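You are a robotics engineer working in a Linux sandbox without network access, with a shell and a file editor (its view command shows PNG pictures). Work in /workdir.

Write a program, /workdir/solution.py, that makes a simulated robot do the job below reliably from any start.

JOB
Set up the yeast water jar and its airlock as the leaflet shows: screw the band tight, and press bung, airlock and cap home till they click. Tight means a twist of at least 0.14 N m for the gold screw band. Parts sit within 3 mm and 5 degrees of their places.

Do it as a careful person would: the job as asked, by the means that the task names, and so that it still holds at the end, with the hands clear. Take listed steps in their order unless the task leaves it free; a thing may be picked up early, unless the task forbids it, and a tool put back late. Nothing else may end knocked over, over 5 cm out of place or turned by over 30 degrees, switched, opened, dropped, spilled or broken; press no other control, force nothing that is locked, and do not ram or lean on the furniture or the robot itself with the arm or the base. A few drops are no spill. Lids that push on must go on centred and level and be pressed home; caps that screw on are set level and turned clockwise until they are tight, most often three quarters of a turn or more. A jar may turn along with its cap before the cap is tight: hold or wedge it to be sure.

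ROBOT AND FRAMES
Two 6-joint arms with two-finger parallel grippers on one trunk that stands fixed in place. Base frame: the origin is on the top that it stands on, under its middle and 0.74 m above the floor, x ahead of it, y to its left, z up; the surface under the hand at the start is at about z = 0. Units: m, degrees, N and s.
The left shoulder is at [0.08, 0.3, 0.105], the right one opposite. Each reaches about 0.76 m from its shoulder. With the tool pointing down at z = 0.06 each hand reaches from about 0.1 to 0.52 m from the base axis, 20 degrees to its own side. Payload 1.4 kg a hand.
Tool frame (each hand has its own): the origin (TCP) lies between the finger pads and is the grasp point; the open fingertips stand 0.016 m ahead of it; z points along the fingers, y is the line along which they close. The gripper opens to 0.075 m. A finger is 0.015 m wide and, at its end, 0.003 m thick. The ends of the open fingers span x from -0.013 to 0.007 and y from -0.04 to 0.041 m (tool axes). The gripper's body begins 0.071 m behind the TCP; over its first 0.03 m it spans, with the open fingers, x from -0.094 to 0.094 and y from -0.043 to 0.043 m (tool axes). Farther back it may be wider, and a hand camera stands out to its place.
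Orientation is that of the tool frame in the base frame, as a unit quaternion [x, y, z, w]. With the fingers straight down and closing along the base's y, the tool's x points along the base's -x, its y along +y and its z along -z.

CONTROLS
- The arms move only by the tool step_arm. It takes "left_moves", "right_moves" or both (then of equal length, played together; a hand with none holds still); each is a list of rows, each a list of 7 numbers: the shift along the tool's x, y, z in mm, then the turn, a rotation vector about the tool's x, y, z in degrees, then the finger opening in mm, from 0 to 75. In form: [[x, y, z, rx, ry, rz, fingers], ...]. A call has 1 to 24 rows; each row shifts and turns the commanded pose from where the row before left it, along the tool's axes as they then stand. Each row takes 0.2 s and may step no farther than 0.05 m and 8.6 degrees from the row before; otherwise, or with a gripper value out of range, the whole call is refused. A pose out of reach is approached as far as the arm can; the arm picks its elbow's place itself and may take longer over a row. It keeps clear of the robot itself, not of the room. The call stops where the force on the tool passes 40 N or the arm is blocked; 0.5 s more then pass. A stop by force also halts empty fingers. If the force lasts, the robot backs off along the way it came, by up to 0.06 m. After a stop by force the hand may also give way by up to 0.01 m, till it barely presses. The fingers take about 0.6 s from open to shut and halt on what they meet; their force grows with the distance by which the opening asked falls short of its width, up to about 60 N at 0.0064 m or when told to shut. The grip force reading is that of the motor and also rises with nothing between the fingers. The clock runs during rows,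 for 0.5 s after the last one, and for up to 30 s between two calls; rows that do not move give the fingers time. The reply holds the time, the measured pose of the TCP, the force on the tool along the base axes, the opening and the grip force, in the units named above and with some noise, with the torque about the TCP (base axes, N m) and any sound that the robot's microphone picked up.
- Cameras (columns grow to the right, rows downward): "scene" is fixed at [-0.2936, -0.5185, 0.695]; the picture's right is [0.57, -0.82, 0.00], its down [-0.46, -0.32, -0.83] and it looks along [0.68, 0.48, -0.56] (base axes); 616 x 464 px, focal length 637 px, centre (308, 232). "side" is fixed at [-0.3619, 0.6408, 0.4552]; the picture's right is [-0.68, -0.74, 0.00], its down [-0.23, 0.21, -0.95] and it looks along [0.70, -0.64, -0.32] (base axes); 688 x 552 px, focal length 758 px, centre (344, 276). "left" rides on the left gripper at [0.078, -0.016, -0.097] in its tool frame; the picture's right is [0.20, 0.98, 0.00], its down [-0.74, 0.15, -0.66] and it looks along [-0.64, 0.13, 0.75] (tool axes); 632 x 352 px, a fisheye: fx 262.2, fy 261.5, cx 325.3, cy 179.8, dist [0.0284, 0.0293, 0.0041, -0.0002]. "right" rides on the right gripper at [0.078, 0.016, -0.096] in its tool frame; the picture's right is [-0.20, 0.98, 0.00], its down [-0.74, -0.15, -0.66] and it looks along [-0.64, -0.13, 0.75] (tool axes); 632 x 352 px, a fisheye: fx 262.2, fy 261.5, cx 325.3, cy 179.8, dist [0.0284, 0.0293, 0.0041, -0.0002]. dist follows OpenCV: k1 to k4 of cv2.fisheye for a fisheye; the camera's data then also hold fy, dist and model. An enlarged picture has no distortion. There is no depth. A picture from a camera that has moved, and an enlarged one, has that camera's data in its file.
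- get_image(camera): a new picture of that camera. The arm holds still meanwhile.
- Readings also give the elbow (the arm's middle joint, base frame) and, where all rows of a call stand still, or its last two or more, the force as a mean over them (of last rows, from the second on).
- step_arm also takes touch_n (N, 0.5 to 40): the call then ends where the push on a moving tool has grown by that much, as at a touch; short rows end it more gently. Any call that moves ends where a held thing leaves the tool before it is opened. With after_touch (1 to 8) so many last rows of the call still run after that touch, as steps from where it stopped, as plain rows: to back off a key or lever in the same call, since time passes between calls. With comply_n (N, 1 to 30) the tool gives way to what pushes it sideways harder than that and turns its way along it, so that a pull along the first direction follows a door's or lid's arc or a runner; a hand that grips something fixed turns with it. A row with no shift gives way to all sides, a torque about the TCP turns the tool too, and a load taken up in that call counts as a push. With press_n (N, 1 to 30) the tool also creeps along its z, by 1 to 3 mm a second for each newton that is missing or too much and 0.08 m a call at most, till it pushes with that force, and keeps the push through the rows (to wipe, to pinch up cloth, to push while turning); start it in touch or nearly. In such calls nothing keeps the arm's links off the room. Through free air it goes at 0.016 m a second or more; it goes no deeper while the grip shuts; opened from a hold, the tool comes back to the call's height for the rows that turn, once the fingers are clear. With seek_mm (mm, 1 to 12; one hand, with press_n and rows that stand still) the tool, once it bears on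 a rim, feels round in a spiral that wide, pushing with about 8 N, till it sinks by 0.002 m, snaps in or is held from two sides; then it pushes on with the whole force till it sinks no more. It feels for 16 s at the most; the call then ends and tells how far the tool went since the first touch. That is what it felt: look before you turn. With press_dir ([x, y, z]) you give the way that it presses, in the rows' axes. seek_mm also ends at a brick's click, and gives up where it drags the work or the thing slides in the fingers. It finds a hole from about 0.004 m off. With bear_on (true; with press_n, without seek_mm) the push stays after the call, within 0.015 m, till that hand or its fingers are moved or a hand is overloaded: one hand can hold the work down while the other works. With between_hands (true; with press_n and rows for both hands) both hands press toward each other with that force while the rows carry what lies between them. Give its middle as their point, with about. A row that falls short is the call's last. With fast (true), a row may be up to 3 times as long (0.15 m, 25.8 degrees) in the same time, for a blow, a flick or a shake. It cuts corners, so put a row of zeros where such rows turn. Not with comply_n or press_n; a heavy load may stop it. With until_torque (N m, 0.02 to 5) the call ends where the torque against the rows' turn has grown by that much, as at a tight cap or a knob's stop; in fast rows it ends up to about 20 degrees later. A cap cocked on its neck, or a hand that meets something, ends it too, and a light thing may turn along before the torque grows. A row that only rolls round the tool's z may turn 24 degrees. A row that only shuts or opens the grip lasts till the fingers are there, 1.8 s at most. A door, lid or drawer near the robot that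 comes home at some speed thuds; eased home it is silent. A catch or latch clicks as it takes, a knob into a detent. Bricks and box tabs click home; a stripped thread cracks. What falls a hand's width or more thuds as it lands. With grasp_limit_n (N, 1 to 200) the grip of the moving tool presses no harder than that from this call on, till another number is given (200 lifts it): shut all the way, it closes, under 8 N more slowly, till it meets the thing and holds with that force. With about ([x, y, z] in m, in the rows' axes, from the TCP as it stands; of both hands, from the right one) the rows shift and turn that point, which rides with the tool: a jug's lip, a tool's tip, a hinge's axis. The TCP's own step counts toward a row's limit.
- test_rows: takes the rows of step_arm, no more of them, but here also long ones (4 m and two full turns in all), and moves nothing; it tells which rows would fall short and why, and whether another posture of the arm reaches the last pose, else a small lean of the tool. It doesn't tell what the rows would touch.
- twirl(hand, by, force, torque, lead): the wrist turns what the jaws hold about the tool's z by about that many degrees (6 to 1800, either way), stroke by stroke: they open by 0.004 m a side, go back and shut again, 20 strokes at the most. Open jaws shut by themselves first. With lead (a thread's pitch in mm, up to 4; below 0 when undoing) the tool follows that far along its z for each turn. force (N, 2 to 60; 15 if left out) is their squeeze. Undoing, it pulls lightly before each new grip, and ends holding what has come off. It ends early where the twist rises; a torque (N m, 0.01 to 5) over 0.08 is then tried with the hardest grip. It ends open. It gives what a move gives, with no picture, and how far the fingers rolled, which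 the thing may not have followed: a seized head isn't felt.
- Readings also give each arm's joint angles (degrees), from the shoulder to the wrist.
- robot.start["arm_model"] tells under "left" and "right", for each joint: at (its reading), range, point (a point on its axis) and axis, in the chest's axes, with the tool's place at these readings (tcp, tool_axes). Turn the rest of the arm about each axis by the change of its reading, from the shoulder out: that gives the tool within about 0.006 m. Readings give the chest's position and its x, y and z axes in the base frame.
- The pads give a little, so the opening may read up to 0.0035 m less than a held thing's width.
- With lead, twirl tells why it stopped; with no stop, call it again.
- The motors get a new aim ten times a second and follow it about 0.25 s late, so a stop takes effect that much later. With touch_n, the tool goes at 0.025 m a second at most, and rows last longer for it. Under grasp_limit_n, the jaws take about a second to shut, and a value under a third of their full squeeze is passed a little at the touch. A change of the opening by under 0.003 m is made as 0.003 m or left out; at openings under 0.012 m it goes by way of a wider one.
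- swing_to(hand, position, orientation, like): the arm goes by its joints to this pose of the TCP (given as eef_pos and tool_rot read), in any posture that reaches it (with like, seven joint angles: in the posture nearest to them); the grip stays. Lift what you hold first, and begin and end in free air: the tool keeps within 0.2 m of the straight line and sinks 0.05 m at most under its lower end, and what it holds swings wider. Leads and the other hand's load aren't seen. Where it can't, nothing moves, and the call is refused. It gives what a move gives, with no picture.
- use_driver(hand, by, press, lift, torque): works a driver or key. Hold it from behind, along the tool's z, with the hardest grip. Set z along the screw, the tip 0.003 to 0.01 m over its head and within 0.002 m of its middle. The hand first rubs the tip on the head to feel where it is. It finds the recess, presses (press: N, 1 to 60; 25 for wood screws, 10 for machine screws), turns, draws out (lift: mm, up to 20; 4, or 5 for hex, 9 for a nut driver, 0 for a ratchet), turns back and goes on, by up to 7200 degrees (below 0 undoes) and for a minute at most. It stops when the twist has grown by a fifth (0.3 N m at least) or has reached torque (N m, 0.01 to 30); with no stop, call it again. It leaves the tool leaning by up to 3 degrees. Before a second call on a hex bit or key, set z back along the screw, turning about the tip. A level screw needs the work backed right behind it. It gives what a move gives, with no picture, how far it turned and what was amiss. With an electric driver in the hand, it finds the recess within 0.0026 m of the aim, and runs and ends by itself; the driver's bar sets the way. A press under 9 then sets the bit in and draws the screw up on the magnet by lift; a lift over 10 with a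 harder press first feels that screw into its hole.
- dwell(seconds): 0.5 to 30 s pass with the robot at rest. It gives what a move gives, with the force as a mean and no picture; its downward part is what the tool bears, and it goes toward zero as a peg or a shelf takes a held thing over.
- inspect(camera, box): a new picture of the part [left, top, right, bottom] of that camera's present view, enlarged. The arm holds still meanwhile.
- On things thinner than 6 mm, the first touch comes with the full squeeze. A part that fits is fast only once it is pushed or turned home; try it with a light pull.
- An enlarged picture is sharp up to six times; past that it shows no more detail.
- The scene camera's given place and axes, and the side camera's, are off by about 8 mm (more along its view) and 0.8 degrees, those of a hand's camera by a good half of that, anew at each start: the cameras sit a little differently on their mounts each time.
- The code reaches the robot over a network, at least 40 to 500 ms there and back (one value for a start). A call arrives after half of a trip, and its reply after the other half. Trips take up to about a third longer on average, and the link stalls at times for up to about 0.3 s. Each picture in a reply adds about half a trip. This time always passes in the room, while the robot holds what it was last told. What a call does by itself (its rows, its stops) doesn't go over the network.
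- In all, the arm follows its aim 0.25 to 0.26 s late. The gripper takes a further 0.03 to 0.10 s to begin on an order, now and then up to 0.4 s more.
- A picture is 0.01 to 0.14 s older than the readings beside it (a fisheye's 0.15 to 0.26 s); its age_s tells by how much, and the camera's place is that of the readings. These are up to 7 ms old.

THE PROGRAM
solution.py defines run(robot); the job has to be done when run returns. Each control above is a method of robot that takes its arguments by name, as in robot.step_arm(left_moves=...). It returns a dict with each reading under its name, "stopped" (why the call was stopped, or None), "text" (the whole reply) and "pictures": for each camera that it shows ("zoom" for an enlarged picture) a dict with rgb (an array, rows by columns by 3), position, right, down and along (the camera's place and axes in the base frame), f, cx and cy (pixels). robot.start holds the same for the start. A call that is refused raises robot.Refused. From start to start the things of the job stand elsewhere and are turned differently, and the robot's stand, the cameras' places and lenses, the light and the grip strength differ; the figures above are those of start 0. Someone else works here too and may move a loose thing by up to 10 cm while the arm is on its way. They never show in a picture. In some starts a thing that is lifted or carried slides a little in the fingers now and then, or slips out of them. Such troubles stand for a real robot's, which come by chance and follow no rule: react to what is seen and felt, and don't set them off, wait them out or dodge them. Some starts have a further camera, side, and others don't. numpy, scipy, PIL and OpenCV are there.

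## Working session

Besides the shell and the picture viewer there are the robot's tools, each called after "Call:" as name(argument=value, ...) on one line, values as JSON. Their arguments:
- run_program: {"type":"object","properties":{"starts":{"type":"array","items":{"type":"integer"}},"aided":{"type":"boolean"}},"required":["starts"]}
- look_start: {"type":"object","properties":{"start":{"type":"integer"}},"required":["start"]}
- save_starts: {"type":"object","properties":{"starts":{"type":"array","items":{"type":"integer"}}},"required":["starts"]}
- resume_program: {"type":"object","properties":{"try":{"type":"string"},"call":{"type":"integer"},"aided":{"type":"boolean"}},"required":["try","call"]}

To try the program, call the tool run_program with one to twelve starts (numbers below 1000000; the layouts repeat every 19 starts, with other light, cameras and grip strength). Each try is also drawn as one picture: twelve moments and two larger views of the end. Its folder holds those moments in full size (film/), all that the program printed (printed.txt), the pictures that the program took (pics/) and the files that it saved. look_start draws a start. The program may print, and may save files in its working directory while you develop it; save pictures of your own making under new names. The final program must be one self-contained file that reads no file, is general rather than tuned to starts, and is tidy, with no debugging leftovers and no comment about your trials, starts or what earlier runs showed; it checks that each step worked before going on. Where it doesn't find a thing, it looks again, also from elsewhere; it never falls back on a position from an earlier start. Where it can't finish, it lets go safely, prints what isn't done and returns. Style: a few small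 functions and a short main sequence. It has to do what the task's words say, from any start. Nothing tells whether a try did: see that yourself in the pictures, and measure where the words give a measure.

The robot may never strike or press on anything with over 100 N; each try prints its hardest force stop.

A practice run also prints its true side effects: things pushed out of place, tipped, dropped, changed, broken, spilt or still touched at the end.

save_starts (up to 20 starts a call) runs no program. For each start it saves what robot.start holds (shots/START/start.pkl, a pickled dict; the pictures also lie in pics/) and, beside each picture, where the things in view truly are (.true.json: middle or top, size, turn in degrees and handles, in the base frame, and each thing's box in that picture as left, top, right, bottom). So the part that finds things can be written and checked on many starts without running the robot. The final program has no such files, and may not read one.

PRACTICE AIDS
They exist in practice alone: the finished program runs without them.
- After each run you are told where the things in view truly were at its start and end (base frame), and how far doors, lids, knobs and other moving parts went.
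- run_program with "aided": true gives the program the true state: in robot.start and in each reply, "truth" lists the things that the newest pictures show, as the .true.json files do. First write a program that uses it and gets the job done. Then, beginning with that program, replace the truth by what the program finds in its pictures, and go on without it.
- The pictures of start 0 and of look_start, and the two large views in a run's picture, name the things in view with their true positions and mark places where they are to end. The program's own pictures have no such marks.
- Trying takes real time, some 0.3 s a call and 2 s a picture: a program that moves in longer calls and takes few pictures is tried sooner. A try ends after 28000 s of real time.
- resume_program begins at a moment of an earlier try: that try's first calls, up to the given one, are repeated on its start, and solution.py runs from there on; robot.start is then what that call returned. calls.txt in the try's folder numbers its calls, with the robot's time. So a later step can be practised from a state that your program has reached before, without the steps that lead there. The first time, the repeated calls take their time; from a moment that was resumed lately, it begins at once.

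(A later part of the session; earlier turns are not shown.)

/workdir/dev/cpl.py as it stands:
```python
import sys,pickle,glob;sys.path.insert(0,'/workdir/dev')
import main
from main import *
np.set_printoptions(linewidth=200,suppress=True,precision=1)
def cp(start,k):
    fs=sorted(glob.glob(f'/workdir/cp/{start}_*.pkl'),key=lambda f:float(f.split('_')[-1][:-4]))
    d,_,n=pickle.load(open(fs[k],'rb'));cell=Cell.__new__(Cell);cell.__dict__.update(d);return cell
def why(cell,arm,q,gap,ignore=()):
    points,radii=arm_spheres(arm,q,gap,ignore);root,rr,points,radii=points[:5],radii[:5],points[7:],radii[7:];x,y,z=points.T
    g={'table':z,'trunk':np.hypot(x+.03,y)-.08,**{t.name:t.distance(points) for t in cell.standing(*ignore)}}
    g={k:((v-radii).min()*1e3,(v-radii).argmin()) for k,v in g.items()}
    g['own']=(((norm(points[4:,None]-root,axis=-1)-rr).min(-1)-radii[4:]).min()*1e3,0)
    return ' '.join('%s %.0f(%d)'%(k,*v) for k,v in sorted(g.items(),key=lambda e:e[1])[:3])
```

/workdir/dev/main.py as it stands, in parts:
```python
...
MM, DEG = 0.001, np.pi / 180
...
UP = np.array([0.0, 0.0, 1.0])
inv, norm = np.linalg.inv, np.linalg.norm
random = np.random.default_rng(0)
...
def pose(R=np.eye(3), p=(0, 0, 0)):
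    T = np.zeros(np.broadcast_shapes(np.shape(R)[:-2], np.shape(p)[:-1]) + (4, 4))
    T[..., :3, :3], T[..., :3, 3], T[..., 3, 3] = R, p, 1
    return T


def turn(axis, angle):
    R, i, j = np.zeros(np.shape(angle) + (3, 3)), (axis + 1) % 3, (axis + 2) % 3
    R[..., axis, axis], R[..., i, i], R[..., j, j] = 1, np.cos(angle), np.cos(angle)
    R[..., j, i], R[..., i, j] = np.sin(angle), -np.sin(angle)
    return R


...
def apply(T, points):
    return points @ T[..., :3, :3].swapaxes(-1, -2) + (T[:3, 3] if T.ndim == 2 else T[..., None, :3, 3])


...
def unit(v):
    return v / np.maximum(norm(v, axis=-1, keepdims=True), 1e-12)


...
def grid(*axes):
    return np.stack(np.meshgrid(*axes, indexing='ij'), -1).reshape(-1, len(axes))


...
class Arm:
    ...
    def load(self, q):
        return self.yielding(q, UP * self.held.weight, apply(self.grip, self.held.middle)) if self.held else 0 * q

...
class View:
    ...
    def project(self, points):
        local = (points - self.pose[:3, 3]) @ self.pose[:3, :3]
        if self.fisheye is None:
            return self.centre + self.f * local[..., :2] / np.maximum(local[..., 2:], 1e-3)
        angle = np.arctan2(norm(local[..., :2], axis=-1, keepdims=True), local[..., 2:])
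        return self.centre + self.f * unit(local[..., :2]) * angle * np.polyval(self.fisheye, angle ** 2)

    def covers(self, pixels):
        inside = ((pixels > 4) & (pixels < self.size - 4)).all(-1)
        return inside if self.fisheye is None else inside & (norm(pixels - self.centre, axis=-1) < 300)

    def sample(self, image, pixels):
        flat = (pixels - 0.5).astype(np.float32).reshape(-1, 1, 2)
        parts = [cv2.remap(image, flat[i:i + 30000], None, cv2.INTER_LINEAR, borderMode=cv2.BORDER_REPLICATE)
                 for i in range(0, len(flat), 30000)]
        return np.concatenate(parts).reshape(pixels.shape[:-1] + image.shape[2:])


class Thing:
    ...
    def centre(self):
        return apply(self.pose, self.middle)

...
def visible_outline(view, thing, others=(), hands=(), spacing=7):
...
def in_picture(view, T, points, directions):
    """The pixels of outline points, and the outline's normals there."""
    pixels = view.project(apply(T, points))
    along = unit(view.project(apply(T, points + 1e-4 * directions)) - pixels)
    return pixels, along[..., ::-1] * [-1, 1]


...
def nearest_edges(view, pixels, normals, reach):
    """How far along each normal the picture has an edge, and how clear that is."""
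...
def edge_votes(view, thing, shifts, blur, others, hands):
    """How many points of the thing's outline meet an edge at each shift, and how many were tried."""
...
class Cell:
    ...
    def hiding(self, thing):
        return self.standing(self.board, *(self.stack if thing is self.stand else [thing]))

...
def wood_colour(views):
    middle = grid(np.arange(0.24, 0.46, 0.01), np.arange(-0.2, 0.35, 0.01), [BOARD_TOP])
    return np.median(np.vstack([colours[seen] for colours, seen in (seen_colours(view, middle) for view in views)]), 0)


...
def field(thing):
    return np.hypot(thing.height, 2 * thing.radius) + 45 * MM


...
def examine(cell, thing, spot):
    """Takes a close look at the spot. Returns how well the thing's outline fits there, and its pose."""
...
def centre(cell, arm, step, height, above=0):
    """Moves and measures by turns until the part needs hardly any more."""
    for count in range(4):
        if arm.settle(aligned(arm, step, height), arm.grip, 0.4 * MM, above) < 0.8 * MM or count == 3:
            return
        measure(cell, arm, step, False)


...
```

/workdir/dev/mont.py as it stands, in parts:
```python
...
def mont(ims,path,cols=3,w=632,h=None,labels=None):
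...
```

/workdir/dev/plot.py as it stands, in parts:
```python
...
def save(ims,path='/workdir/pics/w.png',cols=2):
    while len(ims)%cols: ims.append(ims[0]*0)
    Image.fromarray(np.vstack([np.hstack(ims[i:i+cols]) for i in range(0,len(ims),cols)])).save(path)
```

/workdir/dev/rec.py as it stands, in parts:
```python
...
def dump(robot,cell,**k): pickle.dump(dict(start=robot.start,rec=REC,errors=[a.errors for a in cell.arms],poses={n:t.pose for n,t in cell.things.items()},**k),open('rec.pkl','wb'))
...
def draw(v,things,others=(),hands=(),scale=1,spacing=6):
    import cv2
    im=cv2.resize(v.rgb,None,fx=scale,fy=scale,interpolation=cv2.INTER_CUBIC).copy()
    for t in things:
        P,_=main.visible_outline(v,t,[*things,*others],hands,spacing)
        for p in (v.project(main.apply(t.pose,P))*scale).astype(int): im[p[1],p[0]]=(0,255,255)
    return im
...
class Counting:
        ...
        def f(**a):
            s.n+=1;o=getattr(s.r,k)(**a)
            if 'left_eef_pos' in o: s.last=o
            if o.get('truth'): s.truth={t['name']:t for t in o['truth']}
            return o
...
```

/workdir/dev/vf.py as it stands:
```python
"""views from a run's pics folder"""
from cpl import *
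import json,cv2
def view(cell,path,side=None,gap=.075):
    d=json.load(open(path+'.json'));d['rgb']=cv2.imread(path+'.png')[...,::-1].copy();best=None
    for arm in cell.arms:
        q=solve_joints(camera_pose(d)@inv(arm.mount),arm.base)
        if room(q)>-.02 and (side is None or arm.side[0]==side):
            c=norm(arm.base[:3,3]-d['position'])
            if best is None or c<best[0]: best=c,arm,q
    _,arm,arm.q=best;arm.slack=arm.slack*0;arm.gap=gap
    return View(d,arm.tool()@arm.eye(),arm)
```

View /workdir/runs/033_start173/show00.jpg

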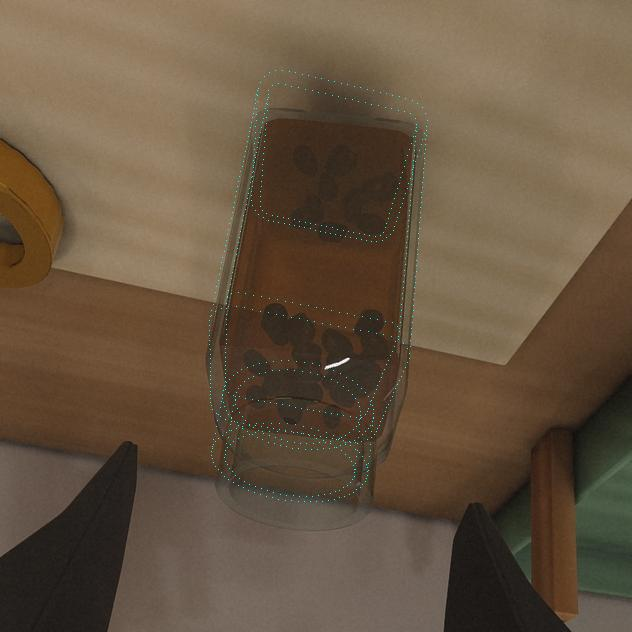

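View /workdir/runs/033_start178/show30.jpg

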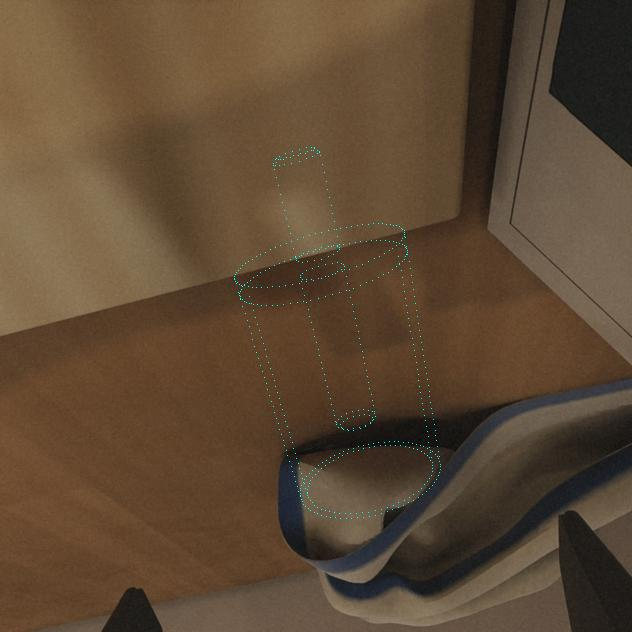

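```bash
cd /workdir; head -60 runs/033_start178/log.txt | grep -v "^sight" | cut -c1-200; grep -h "^pregrasp" runs/03[123]_start*/log.txt | wc -l; cat dev/e5.py | head -40; cat dev/e6.py | head -40; cat dev/rec.py
```

```text
board [373.58 -23.79  -0.89]
spot rest [ 422. -186.] [0.88]
   truth rest [ 410. -195.   23.] 0 believed [ 418.91 -187.55   23.4 ] 0.81
spot band [390. 278.] [0.7  0.19 0.32]
   truth band [388. 269.  22.] 0 believed [382.82 280.12  22.76] 0.12
spot jar [502. 146.] [0.53]
   truth jar [502. 127.  75.] 0 believed [499.67 140.69  77.37] 0.63
spot strainer [250. 126.] [0.73 0.23 0.18]
   truth strainer [252. 116.  27.] 0 believed [251.79 122.14  26.23] 0.24
spot cap [ 470. -266.] [0.85 0.5  0.49]
   truth cap [ 458. -275.   18.] 0 believed [ 468.93 -265.36   18.77] 0.42
spot float [ 290. -282.] [0.71 0.36 0.45]
   truth float [ 273. -288.   30.] 0 believed [ 283.1  -280.62   33.75] 0.6
spot bung [ 230. -318.] [0.65 0.49 0.44 0.4 ]
   truth bung [ 218. -321.   24.] 0 believed [ 229.87 -317.44   24.09] 0.6
spot airlock [ 526. -410.] [0.31 0.39 0.47 0.22]
   truth airlock [ 504. -125.   31.] 90 believed [ 515.21 -433.85   41.47] 48.01
spot disc [298. 238.] [0.89 0.3  0.31 0.24]
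   truth disc [310. 230.  22.] 0 believed [306.42 239.12  22.71] 0.12
CHECKPOINT jar call 104 t 206.5
plan jar 1.95 left 73.6 30.0 80.0 0
pregrasp 0.54 [ 0.44 -0.71 -2.29 -0.11 -0.59 -1.98] [-21.5   14.54  77.78  54.82  -0.09  -2.95]
  -> show00
sunk [0.77 0.24 1.92 0.05 1.19 0.14] [ 0.38  0.12 -2.04]
gripped 58.1 [ 0.53  0.38  1.86 -0.    1.18  0.14]
 gauge left [ 0.4  -1.02 -0.05] [0.62]
 gauge right [ 0.27  0.35 -0.31] [0.79]
 rough 0.48 0.53
 refine [0.53 0.72] on base [  0.77   2.6   48.35   0.93   1.46 -91.53]
  -> show01
 measure [-0.85  0.26  1.08  0.09  0.7  -1.22] 58.1
 gauge left [ 0.19 -0.98 -0.32] [0.65]
 gauge right [ 0.35  0.39 -0.23] [0.79]
 refine [0.49 0.71] on base [ -0.24   0.09  44.95   0.39  -0.32 -90.14]
  -> show02
 measure [-0.46 -0.36 -0.42  0.    0.29  0.03] 58.1
 gauge left [ 0.78 -0.94 -0.25] [0.63]
 gauge right [ 0.54  0.46 -0.44] [0.79]
 refine [0.47 0.71] on base [  1.14   0.06  45.06   0.53  -0.53 -88.74]
  -> show03
 measure [-0.44  0.61 -0.02  0.09  0.04  1.31] 58.1
 gauge left [ 0.46 -0.99 -0.1 ] [0.61]
 gauge right [ 0.88  0.42 -0.47] [0.79]
 refine [0.5  0.71] on base [  0.15  -0.45  44.95   0.46  -0.67 -90.18]
  -> show04
 measure [ 0.1  -0.2   0.23 -0.09  0.01 -0.09] 58.1
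184
"""replays all measurements of a batch"""
from vf import *
import re,rec
main.SHOW=lambda *a:0
out=[];ims=[];main.note=lambda *a:out.append(a)
nums=lambda t:np.array(re.findall(r'-?\d+\.?\d*',t),float)
def setview(cell,p,sd,gap):
    v=view(cell,p,sd[0],gap);return v
for d in sorted(glob.glob('/workdir/runs/032_*'))[int(sys.argv[1])::2]:
    s=int(d[-3:]);log=open(d+'/log.txt').read()
    if s==160: continue
    cps=[(m[0],int(m[1])) for m in re.findall(r'CHECKPOINT (\w+) call (\d+)',log)]+[('end',10**6)]
    calls=[int(l.split()[0]) for l in open(d+'/calls.txt') if 'inspect' in l]
    pics=sorted([f[:-4] for f in glob.glob(d+'/pics/*_zoom.png')],key=lambda f:int(f.split('/')[-1].split('_')[0]))
    for k in range(5,8):
        sec=log[log.index('CHECKPOINT '+cps[k][0]):(log+'CHECKPOINT end').index('CHECKPOINT '+cps[k+1][0])]
        n=np.searchsorted(calls,cps[k][1]+1);cell=cp(s,k);step=make_steps(cell)[k];sides=[];L=sec.splitlines();print(s,step.part.name[:3],end=' ')
        for i,l in enumerate(L):
            if l.startswith(('pregrasp','spot')): n+=1
            if l.startswith(' gauge'): sides.append((l.split()[1],pics[n]));n+=1
            if l.startswith(' refine'):
                old=nums(l.split('on base')[1]);held=L[i+2].startswith(' measure');arm=cell.arms[sides[-2][0]=='right']
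                V={sd:setview(cell,p,sd,.075 if sd!=arm.side else step.width-.001 if held else min(.075,step.width+.016)) for sd,p in sides[-2:]}
                Arm.look=lambda a,*x:V[a.side]
                step.part.pose=step.base.pose@twist(old*spread(1,1));out.clear();arm.grip=inv(arm.tool())@step.part.pose
                try: measure(cell,arm,step,False) if held else check(cell,arm,step)
                except Trouble as e: print('!!!',e)
                r=[a for a in out if a[0]==' refine'][0]
                print('%s(%.1f,%.1f) %.2f/%.1f|'%('d' if held else 'C',*(r[3][:2]-old[:2]*held),r[1][0],max(a/t.least for a,t in zip(r[1][1:],(cell.disc,cell.bung,cell.airlock)))),end=' ')
                if f'{s}:{k}:{len(sides)//2}' in sys.argv: ims+=[rec.draw(v,[*cell.stack[3:],step.part],cell.stack,cell.hands()) for v in V.values()]
        print(flush=True)
if ims:
    from mont import mont;mont(ims,'/tmp/m.png',cols=2,w=560,h=500)
"""replays examine on recorded survey views"""
import sys,glob;sys.path.insert(0,'/workdir/dev')
from rec import *
from main import *
for d in ['/workdir/runs/032_start152','/workdir/runs/032_start170']:
    cell,V,D=load(d)
    for a in cell.arms: a.wood=wood_colour([v for v in V if v.arm is a and v.fisheye is not None][:4])
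    cell.views=[v for v in V if v.fisheye is not None]
    Z=[v for v in V if v.fisheye is None]
    for n in COLOURS:
        t=cell.things[n];T=t.pose;c=t.centre()
        vs=[v for v in Z if norm(v.project(c)/v.size-.5)<.2]
        v=min(vs,key=lambda v:abs(v.size[0]/v.f[0]*norm(v.pose[:3,3]-c)-field(t)-.015));main.close_view=lambda *a:v
        t.pose=None;sp=colour_spots(cell,t);print([(p[:2]*1e3).astype(int).tolist() for p in sp],end=' ');examine(cell,t,c*[1,1,0]+([.02,-.02,0] if n=='stand' else 0));t.pose=T
"""development: records every picture"""
import pickle,main,numpy as np
np.set_printoptions(linewidth=200,suppress=True,precision=2)
REC=[];TAG=['']
_look=main.Arm.look
def look(self,*a):
    v=_look(self,*a)
    p=dict(rgb=v.rgb,f=v.f[0],fy=v.f[1],cx=v.centre[0],cy=v.centre[1])
    if v.fisheye: p.update(model='fisheye',dist=np.array(v.fisheye[:4][::-1]))
    REC.append(dict(tag=TAG[0],side=self.side,pic=p,q=v.q,slack=v.slack,gap=v.gap,pose=v.pose.copy(),errors=self.errors.copy(),t=self.reply['time_s']));v.n=len(REC)-1
    return v
main.Arm.look=look
def dump(robot,cell,**k): pickle.dump(dict(start=robot.start,rec=REC,errors=[a.errors for a in cell.arms],poses={n:t.pose for n,t in cell.things.items()},**k),open('rec.pkl','wb'))
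def load(d):
    D=pickle.load(open(d+'/rec.pkl','rb'))
    class R: start=D['start'];Refused=KeyError
    cell=main.Cell(R)
    for a,e in zip(cell.arms,D['errors']): a.errors=e
    for n,T in D['poses'].items(): cell.things[n].pose=T
    V=[]
    for r in D['rec']:
        a=cell.arms[r['side']=='right'];a.q,a.slack,a.gap=r['q'],r['slack'],r['gap']
        v=main.View(r['pic'],a.tool()@a.eye(),a);v.tag=r['tag'];v.r=r;V.append(v)
    return cell,V,D
def draw(v,things,others=(),hands=(),scale=1,spacing=6):
    import cv2
    im=cv2.resize(v.rgb,None,fx=scale,fy=scale,interpolation=cv2.INTER_CUBIC).copy()
    for t in things:
        P,_=main.visible_outline(v,t,[*things,*others],hands,spacing)
        for p in (v.project(main.apply(t.pose,P))*scale).astype(int): im[p[1],p[0]]=(0,255,255)
    return im
import os
SHOWN=[0]
def SHOW(views,things,cell):
    from mont import mont
    mont([draw(v,[t for t in things if t.pose is not None],cell.stack,cell.hands()) for v in views],'show%02d.jpg'%SHOWN[0],cols=len(views),w=632,h=632);print('  -> show%02d'%SHOWN[0]);SHOWN[0]+=1
main.SHOW=SHOW
class Counting:
    """counts the calls, for checkpoints"""
    def __init__(s,r): s.truth={};s.r=r;s.start=r.start;s.n=0;s.Refused=r.Refused;s.last=r.start
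    def __getattr__(s,k):
        def f(**a):
            s.n+=1;o=getattr(s.r,k)(**a)
            if 'left_eef_pos' in o: s.last=o
            if o.get('truth'): s.truth={t['name']:t for t in o['truth']}
            return o
        return f
def checkpoint(cell,name,**k):
    rb=cell.arms[0].robot;cell.arms[0].relax()
    keep=[(a.robot,a.reply) for a in cell.arms]
    for a in cell.arms: a.robot=None;a.reply={'time_s':a.reply['time_s']}
    os.makedirs('/workdir/cp',exist_ok=True)
    d=dict(cell.__dict__,views=[],troubles=None)
    pickle.dump((d,k,rb.n),open('/workdir/cp/%s_%.2f.pkl'%(os.getcwd().split('start')[-1],rb.last['time_s']),'wb'))
    for a,(r,p) in zip(cell.arms,keep): a.robot,a.reply=r,p
    print('CHECKPOINT',name,'call',rb.n,'t',rb.last['time_s'])
def restore(rb):
    import glob
    fs=glob.glob('/workdir/cp/%s_*.pkl'%os.getcwd().split('start')[-1].split('_')[0]);t=rb.start['time_s']
    f=min(fs,key=lambda f:abs(float(f.split('_')[-1][:-4])-t));print('restore',f,t)
    d,k,rb.n=pickle.load(open(f,'rb'));cell=main.Cell.__new__(main.Cell);cell.__dict__.update(d)
    for a in cell.arms: a.robot=rb;a.read(rb.start)
    cell.troubles=(main.Trouble,ValueError,rb.Refused)
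    return cell,k
SENT=[]
_send=main.Arm.send
def send(self,aims,**k):
    q0,a0=self.q.copy(),self.aim.copy();r=_send(self,aims,**k)
    SENT.append(dict(side=self.side,q0=q0,a0=a0,aims=np.array(aims),q=self.q.copy(),load=self.load(self.q),held=self.held and self.held.name,by=[sys._getframe(i).f_code.co_name for i in (1,2,3)],stop=r,force=self.force,text=self.reply['text']))
    return r
import sys,atexit
main.Arm.send=send
def dump_sent(): pickle.dump(SENT,open('sent.pkl','wb'))
```

```bash
cd /workdir; for f in runs/03[0-3]_start*/log.txt; do awk -v f=$f '/^plan/{p=$2} /^pregrasp/{print p, $0, f}' $f; done | sed 's/\] \[.*\] runs\// /; s/\[/ /; s/log.txt//' | awk '{print $1,$3,$4,$5,$6,$7,$8,$9,$10}' | sort -k1,1 -k2,2n | awk '{a[$1]=a[$1]" "$2"("int($5)")"} END{for(k in a) print k,a[k]}' | cut -c1-700; for f in runs/03[0-3]_start*/log.txt; do grep "^spot airlock" $f | cut -c1-70| tr '\n' ' '; echo $f; done
```

```text
jar  0.41(-8) 0.47(0) 0.5(0) 0.5(-1) 0.5(0) 0.5(0) 0.5(0) 0.5(-2) 0.51(-1) 0.52(-1) 0.53(0) 0.54(0) 0.54(-2) 0.54(-2) 0.54(0) 0.54(0) 0.55(0) 0.56(0) 0.56(0) 0.56(0) 0.56(0) 0.57(0) 0.59(0) 0.62(-1)
bung  0.58(0) 0.59(0) 0.59(0) 0.6(0) 0.61(0) 0.61(0) 0.62(0) 0.62(0) 0.62(0) 0.62(0) 0.63(1) 0.64(1) 0.64(1) 0.64(1) 0.65(1) 0.65(0) 0.65(1) 0.66(2) 0.66(2) 0.66(0) 0.69(0) 0.7(2)
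cap  0.12(-1) 0.75(1) 0.79(1) 0.8(0) 0.8(1) 0.8(0) 0.82(1) 0.83(1) 0.83(2) 0.83(2) 0.84(0) 0.84(0) 0.85(0) 0.91(0) 0.92(-2) 0.92(-2) 0.94(0)
strainer  0.07(9) 0.61(0) 0.62(0) 0.63(0) 0.63(1) 0.63(0) 0.65(1) 0.66(0) 0.67(1) 0.68(0) 0.69(0) 0.69(1) 0.69(1) 0.7(0) 0.71(0) 0.71(0) 0.71(0) 0.72(1) 0.72(1) 0.72(1) 0.72(0) 0.72(0) 0.73(0) 0.74(0)
disc  0.01(9) 0.85(0) 0.87(0) 0.87(0) 0.88(0) 0.89(-2) 0.9(0) 0.9(-1) 0.9(0) 0.91(0) 0.91(0) 0.91(0) 0.91(0) 0.91(0) 0.91(0) 0.92(0) 0.92(0) 0.92(0) 0.92(0) 0.93(-1) 0.94(0) 0.94(0) 0.94(0)
band  0.59(0) 0.61(0) 0.63(0) 0.64(0) 0.64(0) 0.66(1) 0.66(0) 0.67(0) 0.67(0) 0.67(0) 0.68(0) 0.68(0) 0.69(0) 0.69(0) 0.69(0) 0.69(0) 0.7(0) 0.71(0) 0.71(0) 0.72(0) 0.72(0) 0.75(0)
airlock  0.38(0) 0.38(0) 0.39(1) 0.4(0) 0.41(-1) 0.41(-2) 0.41(-1) 0.42(2) 0.42(0) 0.45(0) 0.45(-2) 0.46(0) 0.46(1) 0.48(0) 0.48(1) 0.48(-1) 0.49(-1) 0.49(0) 0.51(3) 0.51(1) 0.51(-1) 0.51(-1) 0.51(1) 0.51(0) 0.51(0) 0.52(1) 0.52(-2) 0.53(2) 0.53(-1) 0.55(0) 0.55(0) 0.56(0) 0.57(-1)
float  0.46(0) 0.53(2) 0.53(1) 0.57(-2) 0.57(0) 0.7(-1) 0.7(-1) 0.71(-2) 0.72(-2) 0.72(-1) 0.73(-1) 0.73(-1) 0.74(-1) 0.74(-3) 0.74(-3) 0.75(-1) 0.76(-2) 0.76(-4) 0.78(-2)
spot airlock [ 334. -158.] [0.25 0.49 0.4  0.27] spot airlock [ 335.4  -156.78] [0.37 0.51 0.41 0.32] spot airlock [ 335.65 -160.12] [0.3  0.49 0.34 0.26] spot airlock [ 335.51 -159.91] [0.34 0.51 0.44 0.29] spot airlock [ 335.7  -158.55] [0.29 0.52 0.36 0.25] runs/032_start152/log.txt
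spot airlock [442. -34.] [0.25 0.51 0.42 0.19] runs/032_start153/log.txt
spot airlock [ 390. -282.] [0.15 0.58 0.3  0.12] runs/032_start156/log.txt
spot airlock [450. 106.] [0.22 0.47 0.36 0.16] spot airlock [462.67 110.81] [0.21 0.49 0.36 0.2 ] runs/032_start160/log.txt
spot airlock [ 318. -238.] [0.14 0.43 0.26 0.14] runs/032_start161/log.txt
spot airlock [486. -94.] [0.18 0.41 0.34 0.17] runs/032_start162/log.txt
spot airlock [ 446. -310.] [0.23 0.43 0.29 0.12] runs/032_start163/log.txt
spot airlock [ 450. -210.] [0.26 0.52 0.44 0.26] runs/032_start164/log.txt
spot airlock [486.  46.] [0.28 0.48 0.29 0.19] runs/032_start165/log.txt
spot airlock [ 490. -118.] [0.28 0.44 0.26 0.24] runs/032_start167/log.txt
spot airlock [ 410. -270.] [0.14 0.38 0.29 0.11] spot airlock [ 410. -270.] [0.14 0.53 0.29 0.14] runs/032_start168/log.txt
spot airlock [ 434. -274.] [0.16 0.5  0.26 0.14] runs/032_start170/log.txt
spot airlock [ 334. -158.] [0.18 0.42 0.29 0.14] runs/033_start171/log.txt
spot airlock [ 470. -150.] [0.23 0.45 0.36 0.2 ] runs/033_start173/log.txt
spot airlock [ 446. -182.] [0.2  0.47 0.31 0.16] runs/033_start174/log.txt
spot airlock [ 382. -286.] [0.35 0.57 0.45 0.31] runs/033_start175/log.txt
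spot airlock [ 334. -122.] [0.15 0.44 0.27 0.15] runs/033_start176/log.txt
spot airlock [ 402. -190.] [0.18 0.41 0.24 0.18] runs/033_start177/log.txt
spot airlock [ 526. -410.] [0.31 0.39 0.47 0.22] runs/033_start178/log.txt
spot airlock [450. 106.] [0.17 0.44 0.29 0.13] runs/033_start179/log.txt
spot airlock [ 434. -266.] [0.16 0.42 0.31 0.14] runs/033_start185/log.txt
spot airlock [ 406. -274.] [0.07 0.41 0.25 0.06] runs/033_start187/log.txt
spot airlock [390.  70.] [0.34 0.31 0.58 0.22] runs/033_start188/log.txt
spot airlock [ 434. -270.] [0.19 0.43 0.28 0.13] runs/033_start189/log.txt
```

```bash
cd /workdir; cat dev/vf.py dev/ed.py dev/mont.py; nproc; free -g | head -2; ls runs | tr '\n' ' '
```

```text
"""views from a run's pics folder"""
from cpl import *
import json,cv2
def view(cell,path,side=None,gap=.075):
    d=json.load(open(path+'.json'));d['rgb']=cv2.imread(path+'.png')[...,::-1].copy();best=None
    for arm in cell.arms:
        q=solve_joints(camera_pose(d)@inv(arm.mount),arm.base)
        if room(q)>-.02 and (side is None or arm.side[0]==side):
            c=norm(arm.base[:3,3]-d['position'])
            if best is None or c<best[0]: best=c,arm,q
    _,arm,arm.q=best;arm.slack=arm.slack*0;arm.gap=gap
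    return View(d,arm.tool()@arm.eye(),arm)
def sub(f,a,b):
    f='/workdir/src/'+f;s=open(f).read(); assert s.count(a)==1,(f,a,s.count(a)); open(f,'w').write(s.replace(a,b))
def between(f,a,b,new):
    f='/workdir/src/'+f;s=open(f).read(); i=s.index(a); j=s.index(b,i) if b else len(s); open(f,'w').write(s[:i]+new+s[j:])
from PIL import Image, ImageDraw
import numpy as np
def mont(ims,path,cols=3,w=632,h=None,labels=None):
    ims=[Image.fromarray(np.asarray(i).astype(np.uint8)) if not isinstance(i,Image.Image) else i for i in ims]
    if h is None: h=max(int(i.size[1]*w/i.size[0]) for i in ims)
    M=Image.new('RGB',(cols*w,((len(ims)+cols-1)//cols)*h))
    for j,i in enumerate(ims):
        s=min(w/i.size[0],h/i.size[1]);i=i.convert('RGB').resize((int(i.size[0]*s),int(i.size[1]*s)),Image.LANCZOS)
        if labels: ImageDraw.Draw(i).text((3,3),str(labels[j]),fill=(255,255,0))
        M.paste(i,((j%cols)*w,(j//cols)*h))
    M.save(path)
2
               total        used        free      shared  buff/cache   available
Mem:               3           0           3           0           0           3
002_start1 003_start0 004_start0 005_start0 006_start22 006_start3 006_start41 007_start3 008_start3 009_start3 010_start20 010_start33 010_start36 010_start37 010_start42 010_start49 010_start53 010_start65 011_start37 011_start38 012_start37 012_start55 012_start57 013_start57 014_start57 015_start57 016_start57 017_start57 018_start57 019_start57 020_start57 021_start57 022_start57 023_start57 024_start100 024_start101 024_start102 024_start103 024_start104 024_start96 024_start97 024_start98 024_start99 025_start105 025_start106 025_start107 025_start108 025_start109 025_start110 025_start111 025_start112 026_start115 026_start119 027_start134 027_start135 027_start136 027_start137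 027_start138 027_start139 027_start140 027_start142 027_start144 027_start147 027_start150 027_start151 028_start134 028_start135 029_start151 030_start57 031_start57 032_start152 032_start153 032_start156 032_start160 032_start161 032_start162 032_start163 032_start164 032_start165 032_start167 032_start168 032_start170 033_start171 033_start173 033_start174 033_start175 033_start176 033_start177 033_start178 033_start179 033_start185 033_start187 033_start188 033_start189 
```

```bash
cd /workdir; cat > dev/e7.py <<'EOF'
"""true and false fits of the clear things on recorded survey views"""
import sys,glob,pickle;sys.path.insert(0,'/workdir/dev')
from rec import *
from main import *
main.note=lambda *a:0
out=[]
for d in sorted(glob.glob('/workdir/runs/03[23]_*'))[int(sys.argv[1])::2]:
    cell,V,D=load(d)
    for a in cell.arms: a.wood=wood_colour([v for v in V if v.arm is a and v.fisheye is not None][:4])
    Z=[(i,v) for i,v in enumerate(V) if v.fisheye is None][14:]
    t=cell.airlock;T=t.pose;c=t.centre()
    vs=[e for e in Z if norm(e[1].project(c)/e[1].size-.5)<.25]
    best=min(vs,key=lambda e:abs(e[1].size[0]/e[1].f[0]*norm(e[1].pose[:3,3]-c)-field(t)-.015))
    others=[e for e in Z if e is not best and not e[1].covers(e[1].project(c))]
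    for i,v in [best]+[others[k] for k in random.permutation(len(others))[:3]]:
        ray=v.pose[:3,:3]@np.r_[(v.size/2-v.centre)/v.f,1];p=v.pose[:3,3]+ray*(0.03-v.pose[2,3])/ray[2]
        if v is best[1]: p=c
        else: p=p+np.r_[random.uniform(-.02,.02,2),0]
        main.close_view=lambda *a:v
        t.pose=None
        try: s,P=examine(cell,t,p*[1,1,0])
        except Exception as e: print(e);continue
        out.append((d,i,v is best[1] and '178' not in d,s,P));print(d[-3:],i,out[-1][2],round(s,2),flush=True)
        t.pose=T
pickle.dump(out,open(f'/tmp/e7_{sys.argv[1]}.pkl','wb'))
EOF
export OMP_NUM_THREADS=1; (python3 dev/e7.py 0 > /tmp/e7a.txt 2>&1 & python3 dev/e7.py 1 > /tmp/e7b.txt 2>&1; wait); cat /tmp/e7a.txt /tmp/e7b.txt | awk '{printf "%s:%s%s ", $1, substr($3,1,1), $4}'
```

```text
152:T0.5 152:F0.37 152:F0.42 152:F0.37 156:T0.58 156:F0.19 156:F0.36 156:F0.14 161:T0.44 161:F0.41 161:F0.16 161:F0.24 163:T0.44 163:F0.22 163:F0.17 163:F0.34 165:T0.4 165:F0.49 165:F0.23 165:F0.28 168:T0.38 168:F0.22 168:F0.22 168:F0.25 171:T0.44 171:F0.23 171:F0.22 171:F0.29 174:T0.48 174:F0.14 174:F0.4 174:F0.33 176:T0.46 176:F0.27 176:F0.27 176:F0.17 178:F0.49 178:F0.34 178:F0.43 178:F0.24 185:T0.42 185:F0.22 185:F0.34 185:F0.18 188:T0.59 188:F0.31 188:F0.47 188:F0.41 153:T0.53 153:F0.36 153:F0.32 153:F0.4 160:T0.47 160:F0.36 160:F0.15 160:F0.28 162:T0.42 162:F0.37 162:F0.25 162:F0.48 164:T0.49 164:F0.45 164:F0.41 164:F0.28 167:T0.46 167:F0.39 167:F0.15 167:F0.3 170:T0.48 170:F0.29 170:F0.22 170:F0.36 173:T0.46 173:F0.46 173:F0.42 173:F0.39 175:T0.56 175:F0.43 175:F0.4 175:F0.42 177:T0.41 177:F0.37 177:F0.22 177:F0.14 179:T0.48 179:F0.28 179:F0.22 179:F0.26 187:T0.44 187:F0.33 187:F0.33 187:F0.2 189:T0.42 189:F0.43 189:F0.25 189:F0.28 
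```

```bash
cd /workdir; cat > dev/e8.py <<'EOF'
import sys,glob,pickle;sys.path.insert(0,'/workdir/dev')
from rec import *
from main import *
R=sum([pickle.load(open(f'/tmp/e7_{k}.pkl','rb')) for k in (0,1)],[]);last=None;F=[]
def feats(cell,v,t):
    pts,dirs=visible_outline(v,t,cell.hiding(t),spacing=3)
    if len(pts)<10: return [0]*8
    px,n=in_picture(v,t.pose,pts,dirs)
    def hits(px):
        o,c=nearest_edges(v,px,n,2);return ((np.abs(o)<.8)&(c>.1)).mean()
    h=hits(px);ch=np.mean([hits(px+k*n) for k in (-9,-7,-5,5,7,9)])
    sh=np.vstack([[0,0,0],random.uniform(-5,5,(30,3))*MM])
    vs=[]
    for b in (1,2):
        vo,cnt=edge_votes(v,t,sh,b,cell.hiding(t),());vs+=[vo[0]/cnt,vo[1:].mean()/cnt]
    # silhouette step
    hull=cv2.convexHull(v.project(apply(t.pose,pts[pts[:,2]>.018])).astype(np.float32))
    m=np.zeros(v.rgb.shape[:2],np.uint8);cv2.fillConvexPoly(m,hull.astype(np.int32),1)
    k=lambda r:cv2.getStructuringElement(cv2.MORPH_ELLIPSE,(2*r+1,)*2)
    L=np.log(v.smooth+.03);C=L[...,2]-L[...,0]
    ins=(m>0)&~(cv2.erode(m,k(8))>0);outs=(cv2.dilate(m,k(10))>0)&~(cv2.dilate(m,k(2))>0)
    a=cv2.blur(C*ins,(25,25))/np.maximum(cv2.blur(ins*1.,(25,25)),1e-6);b=cv2.blur(C*outs,(25,25))/np.maximum(cv2.blur(outs*1.,(25,25)),1e-6)
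    edge=(m>0)&~(cv2.erode(m,k(1))>0)
    dd=(a-b)[edge]
    return [h,ch,*vs,np.median(dd),np.percentile(dd,20)]
for d,i,true,s,P in R:
    if d!=last: cell,V,D=load(d);last=d
    t=cell.airlock;t.pose=P;F.append([true,s,*feats(cell,V[i],t)])
F=np.array(F,float);np.save('/tmp/F.npy',F);T=F[:,0]>0
for name,x in dict(share=F[:,1],hit=F[:,2],net=F[:,2]-F[:,3],v1=F[:,4],v1net=F[:,4]-F[:,5],v2=F[:,6],v2net=F[:,6]-F[:,7],col=F[:,8],col20=F[:,9]).items():
    print(name,'true low',np.sort(x[T])[:6].round(3).tolist(),'med',np.median(x[T]).round(3),'false high',np.sort(x[~T])[::-1][:8].round(3).tolist())
EOF
python3 dev/e8.py
```

```text
share true low [0.383, 0.402, 0.414, 0.423, 0.423, 0.424] med 0.46 false high [0.493, 0.486, 0.475, 0.472, 0.462, 0.446, 0.434, 0.432]
hit true low [0.405, 0.41, 0.426, 0.435, 0.436, 0.438] med 0.484 false high [0.505, 0.496, 0.48, 0.473, 0.462, 0.46, 0.442, 0.426]
net true low [0.189, 0.208, 0.209, 0.209, 0.212, 0.227] med 0.276 false high [0.293, 0.291, 0.262, 0.23, 0.229, 0.225, 0.219, 0.191]
v1 true low [0.193, 0.195, 0.222, 0.225, 0.23, 0.231] med 0.26 false high [0.42, 0.398, 0.368, 0.364, 0.355, 0.343, 0.34, 0.317]
v1net true low [0.116, 0.124, 0.133, 0.136, 0.141, 0.141] med 0.162 false high [0.321, 0.281, 0.252, 0.241, 0.223, 0.214, 0.213, 0.202]
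v2 true low [0.299, 0.306, 0.323, 0.344, 0.352, 0.357] med 0.373 false high [0.546, 0.483, 0.477, 0.444, 0.424, 0.413, 0.394, 0.394]
v2net true low [0.118, 0.155, 0.172, 0.173, 0.177, 0.181] med 0.192 false high [0.29, 0.287, 0.265, 0.229, 0.223, 0.219, 0.208, 0.208]
col true low [0.044, 0.053, 0.058, 0.063, 0.066, 0.08] med 0.099 false high [0.431, 0.252, 0.221, 0.167, 0.039, 0.034, 0.027, 0.026]
col20 true low [-0.008, 0.002, 0.02, 0.022, 0.023, 0.025] med 0.059 false high [0.005, 0.002, 0.002, 0.001, -0.0, -0.001, -0.003, -0.003]
```

```bash
cd /workdir; cat > dev/e8.py <<'EOF'
import sys,glob,pickle;sys.path.insert(0,'/workdir/dev')
from rec import *
from main import *
R=sum([pickle.load(open(f'/tmp/e7_{k}.pkl','rb')) for k in (0,1)],[]);last=None;F=[]
def veil(view,thing,d=5,lo=.02,hi=.3):
    rims=grid(np.arange(36)*10*DEG,[19*MM,thing.height])
    pixels=view.project(apply(thing.pose,turn(2,rims[:,0])[:,:,0]*thing.radius+rims[:,1:]*UP))
    middle=pixels.mean(0);ways=turn(2,np.arange(90)*4*DEG)[:,:2,0]
    hull=cv2.convexHull(pixels.astype(np.float32))[:,0]
    t=np.r_[0,np.cumsum(norm(np.diff(np.vstack([hull,hull[:1]]),axis=0),axis=1))]
    rim=np.stack([np.interp(np.linspace(0,t[-1],100),t,np.r_[c,c[0]]) for c in hull.T],1)
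    out=unit(rim-middle)
    im=cv2.GaussianBlur(view.smooth,(0,0),3)
    ins,outs=(np.log(view.sample(im,rim+k*out)+.03)@[-1,0,1] for k in (-d,d))
    s=(ins-outs)[view.covers(rim)]
    return ((s>lo)&(s<hi)).mean() if len(s) else 0
def veil2(view,thing,d=2.5,lo=.02,hi=.3):
    # only the two long sides
    sight=apply(inv(thing.pose),view.pose[:3,3]);side=unit(np.cross(sight,UP))
    g=grid([-1,1],np.linspace(.3,.95,20))
    im=cv2.GaussianBlur(view.smooth,(0,0),4)
    ins,outs=(np.log(view.sample(im,view.project(apply(thing.pose,g[:,:1]*side*(thing.radius+k*MM)+g[:,1:]*UP*thing.height)))+.03)@[-1,0,1] for k in (-d,d))
    s=ins-outs
    return ((s>lo)&(s<hi)).mean()
for d,i,true,s,P in R:
    if d!=last: cell,V,D=load(d);last=d
    t=cell.airlock;t.pose=P;v=V[i];F.append([true,s,veil(v,t,8),veil(v,t,8,.01),veil(v,t,12,.02),veil2(v,t),veil2(v,t,3,.03),veil2(v,t,4,.02)])
F=np.array(F,float);np.save('/tmp/F.npy',F);T=F[:,0]>0
for k in range(1,F.shape[1]):
    x=F[:,k];print(k,'true low',np.sort(x[T])[:6].round(2).tolist(),'med',np.median(x[T]).round(2),'false high',[(round(a,2),round(b,2)) for a,b in sorted(zip(x[~T].tolist(),F[~T,1].tolist()))[::-1][:8]])
EOF
python3 dev/e8.py
```

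```text
1 true low [0.38, 0.4, 0.41, 0.42, 0.42, 0.42] med 0.46 false high [(0.49, 0.49), (0.49, 0.49), (0.47, 0.47), (0.47, 0.47), (0.46, 0.46), (0.45, 0.45), (0.43, 0.43), (0.43, 0.43)]
2 true low [0.68, 0.76, 0.79, 0.84, 0.87, 0.89] med 0.92 false high [(0.78, 0.43), (0.7, 0.36), (0.62, 0.31), (0.6, 0.37), (0.6, 0.22), (0.56, 0.28), (0.55, 0.33), (0.52, 0.37)]
3 true low [0.68, 0.84, 0.84, 0.88, 0.88, 0.9] med 0.94 false high [(0.84, 0.43), (0.76, 0.36), (0.71, 0.31), (0.66, 0.37), (0.64, 0.22), (0.62, 0.33), (0.61, 0.28), (0.59, 0.29)]
4 true low [0.7, 0.75, 0.77, 0.79, 0.84, 0.85] med 0.9 false high [(0.87, 0.43), (0.75, 0.36), (0.69, 0.31), (0.66, 0.37), (0.63, 0.22), (0.62, 0.22), (0.57, 0.37), (0.57, 0.33)]
5 true low [0.6, 0.6, 0.75, 0.82, 0.92, 0.92] med 1.0 false high [(1.0, 0.43), (1.0, 0.22), (0.88, 0.28), (0.82, 0.37), (0.82, 0.19), (0.72, 0.36), (0.7, 0.22), (0.68, 0.14)]
6 true low [0.57, 0.57, 0.65, 0.8, 0.88, 0.88] med 0.98 false high [(1.0, 0.43), (1.0, 0.22), (0.85, 0.19), (0.78, 0.37), (0.75, 0.36), (0.75, 0.28), (0.7, 0.22), (0.65, 0.24)]
7 true low [0.55, 0.55, 0.72, 0.72, 0.78, 0.78] med 0.92 false high [(1.0, 0.43), (0.93, 0.22), (0.82, 0.22), (0.8, 0.36), (0.78, 0.37), (0.78, 0.19), (0.75, 0.28), (0.75, 0.14)]
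```

```bash
cd /workdir; cat > /tmp/v.py <<'EOF'
import sys,glob,pickle;sys.path.insert(0,'/workdir/dev')
from rec import *
from main import *
from mont import mont
R=sum([pickle.load(open(f'/tmp/e7_{k}.pkl','rb')) for k in (0,1)],[]);F=np.load('/tmp/F.npy');T=F[:,0]>0
pick=list(np.argsort(-F[:,2]*~T)[:4])+list(np.argsort(F[:,2]+~T)[:2]);ims=[];lab=[]
for k in pick:
    d,i,true,s,P=R[k];cell,V,D=load(d);cell.airlock.pose=P;ims.append(draw(V[i],[cell.airlock]));lab.append(f'{d[-3:]} {true} {s:.2f} {F[k,2]:.2f}')
mont(ims,'/tmp/m.png',3,400,400,lab)
print([(r[0][-3:],f[:3].round(2).tolist()) for r,f in zip(R,F) if '178' in r[0]])
EOF
python3 /tmp/v.py
```

```text
[('178', [0.0, 0.49, 0.06]), ('178', [0.0, 0.34, 0.13]), ('178', [0.0, 0.43, 0.26]), ('178', [0.0, 0.24, 0.34])]
```

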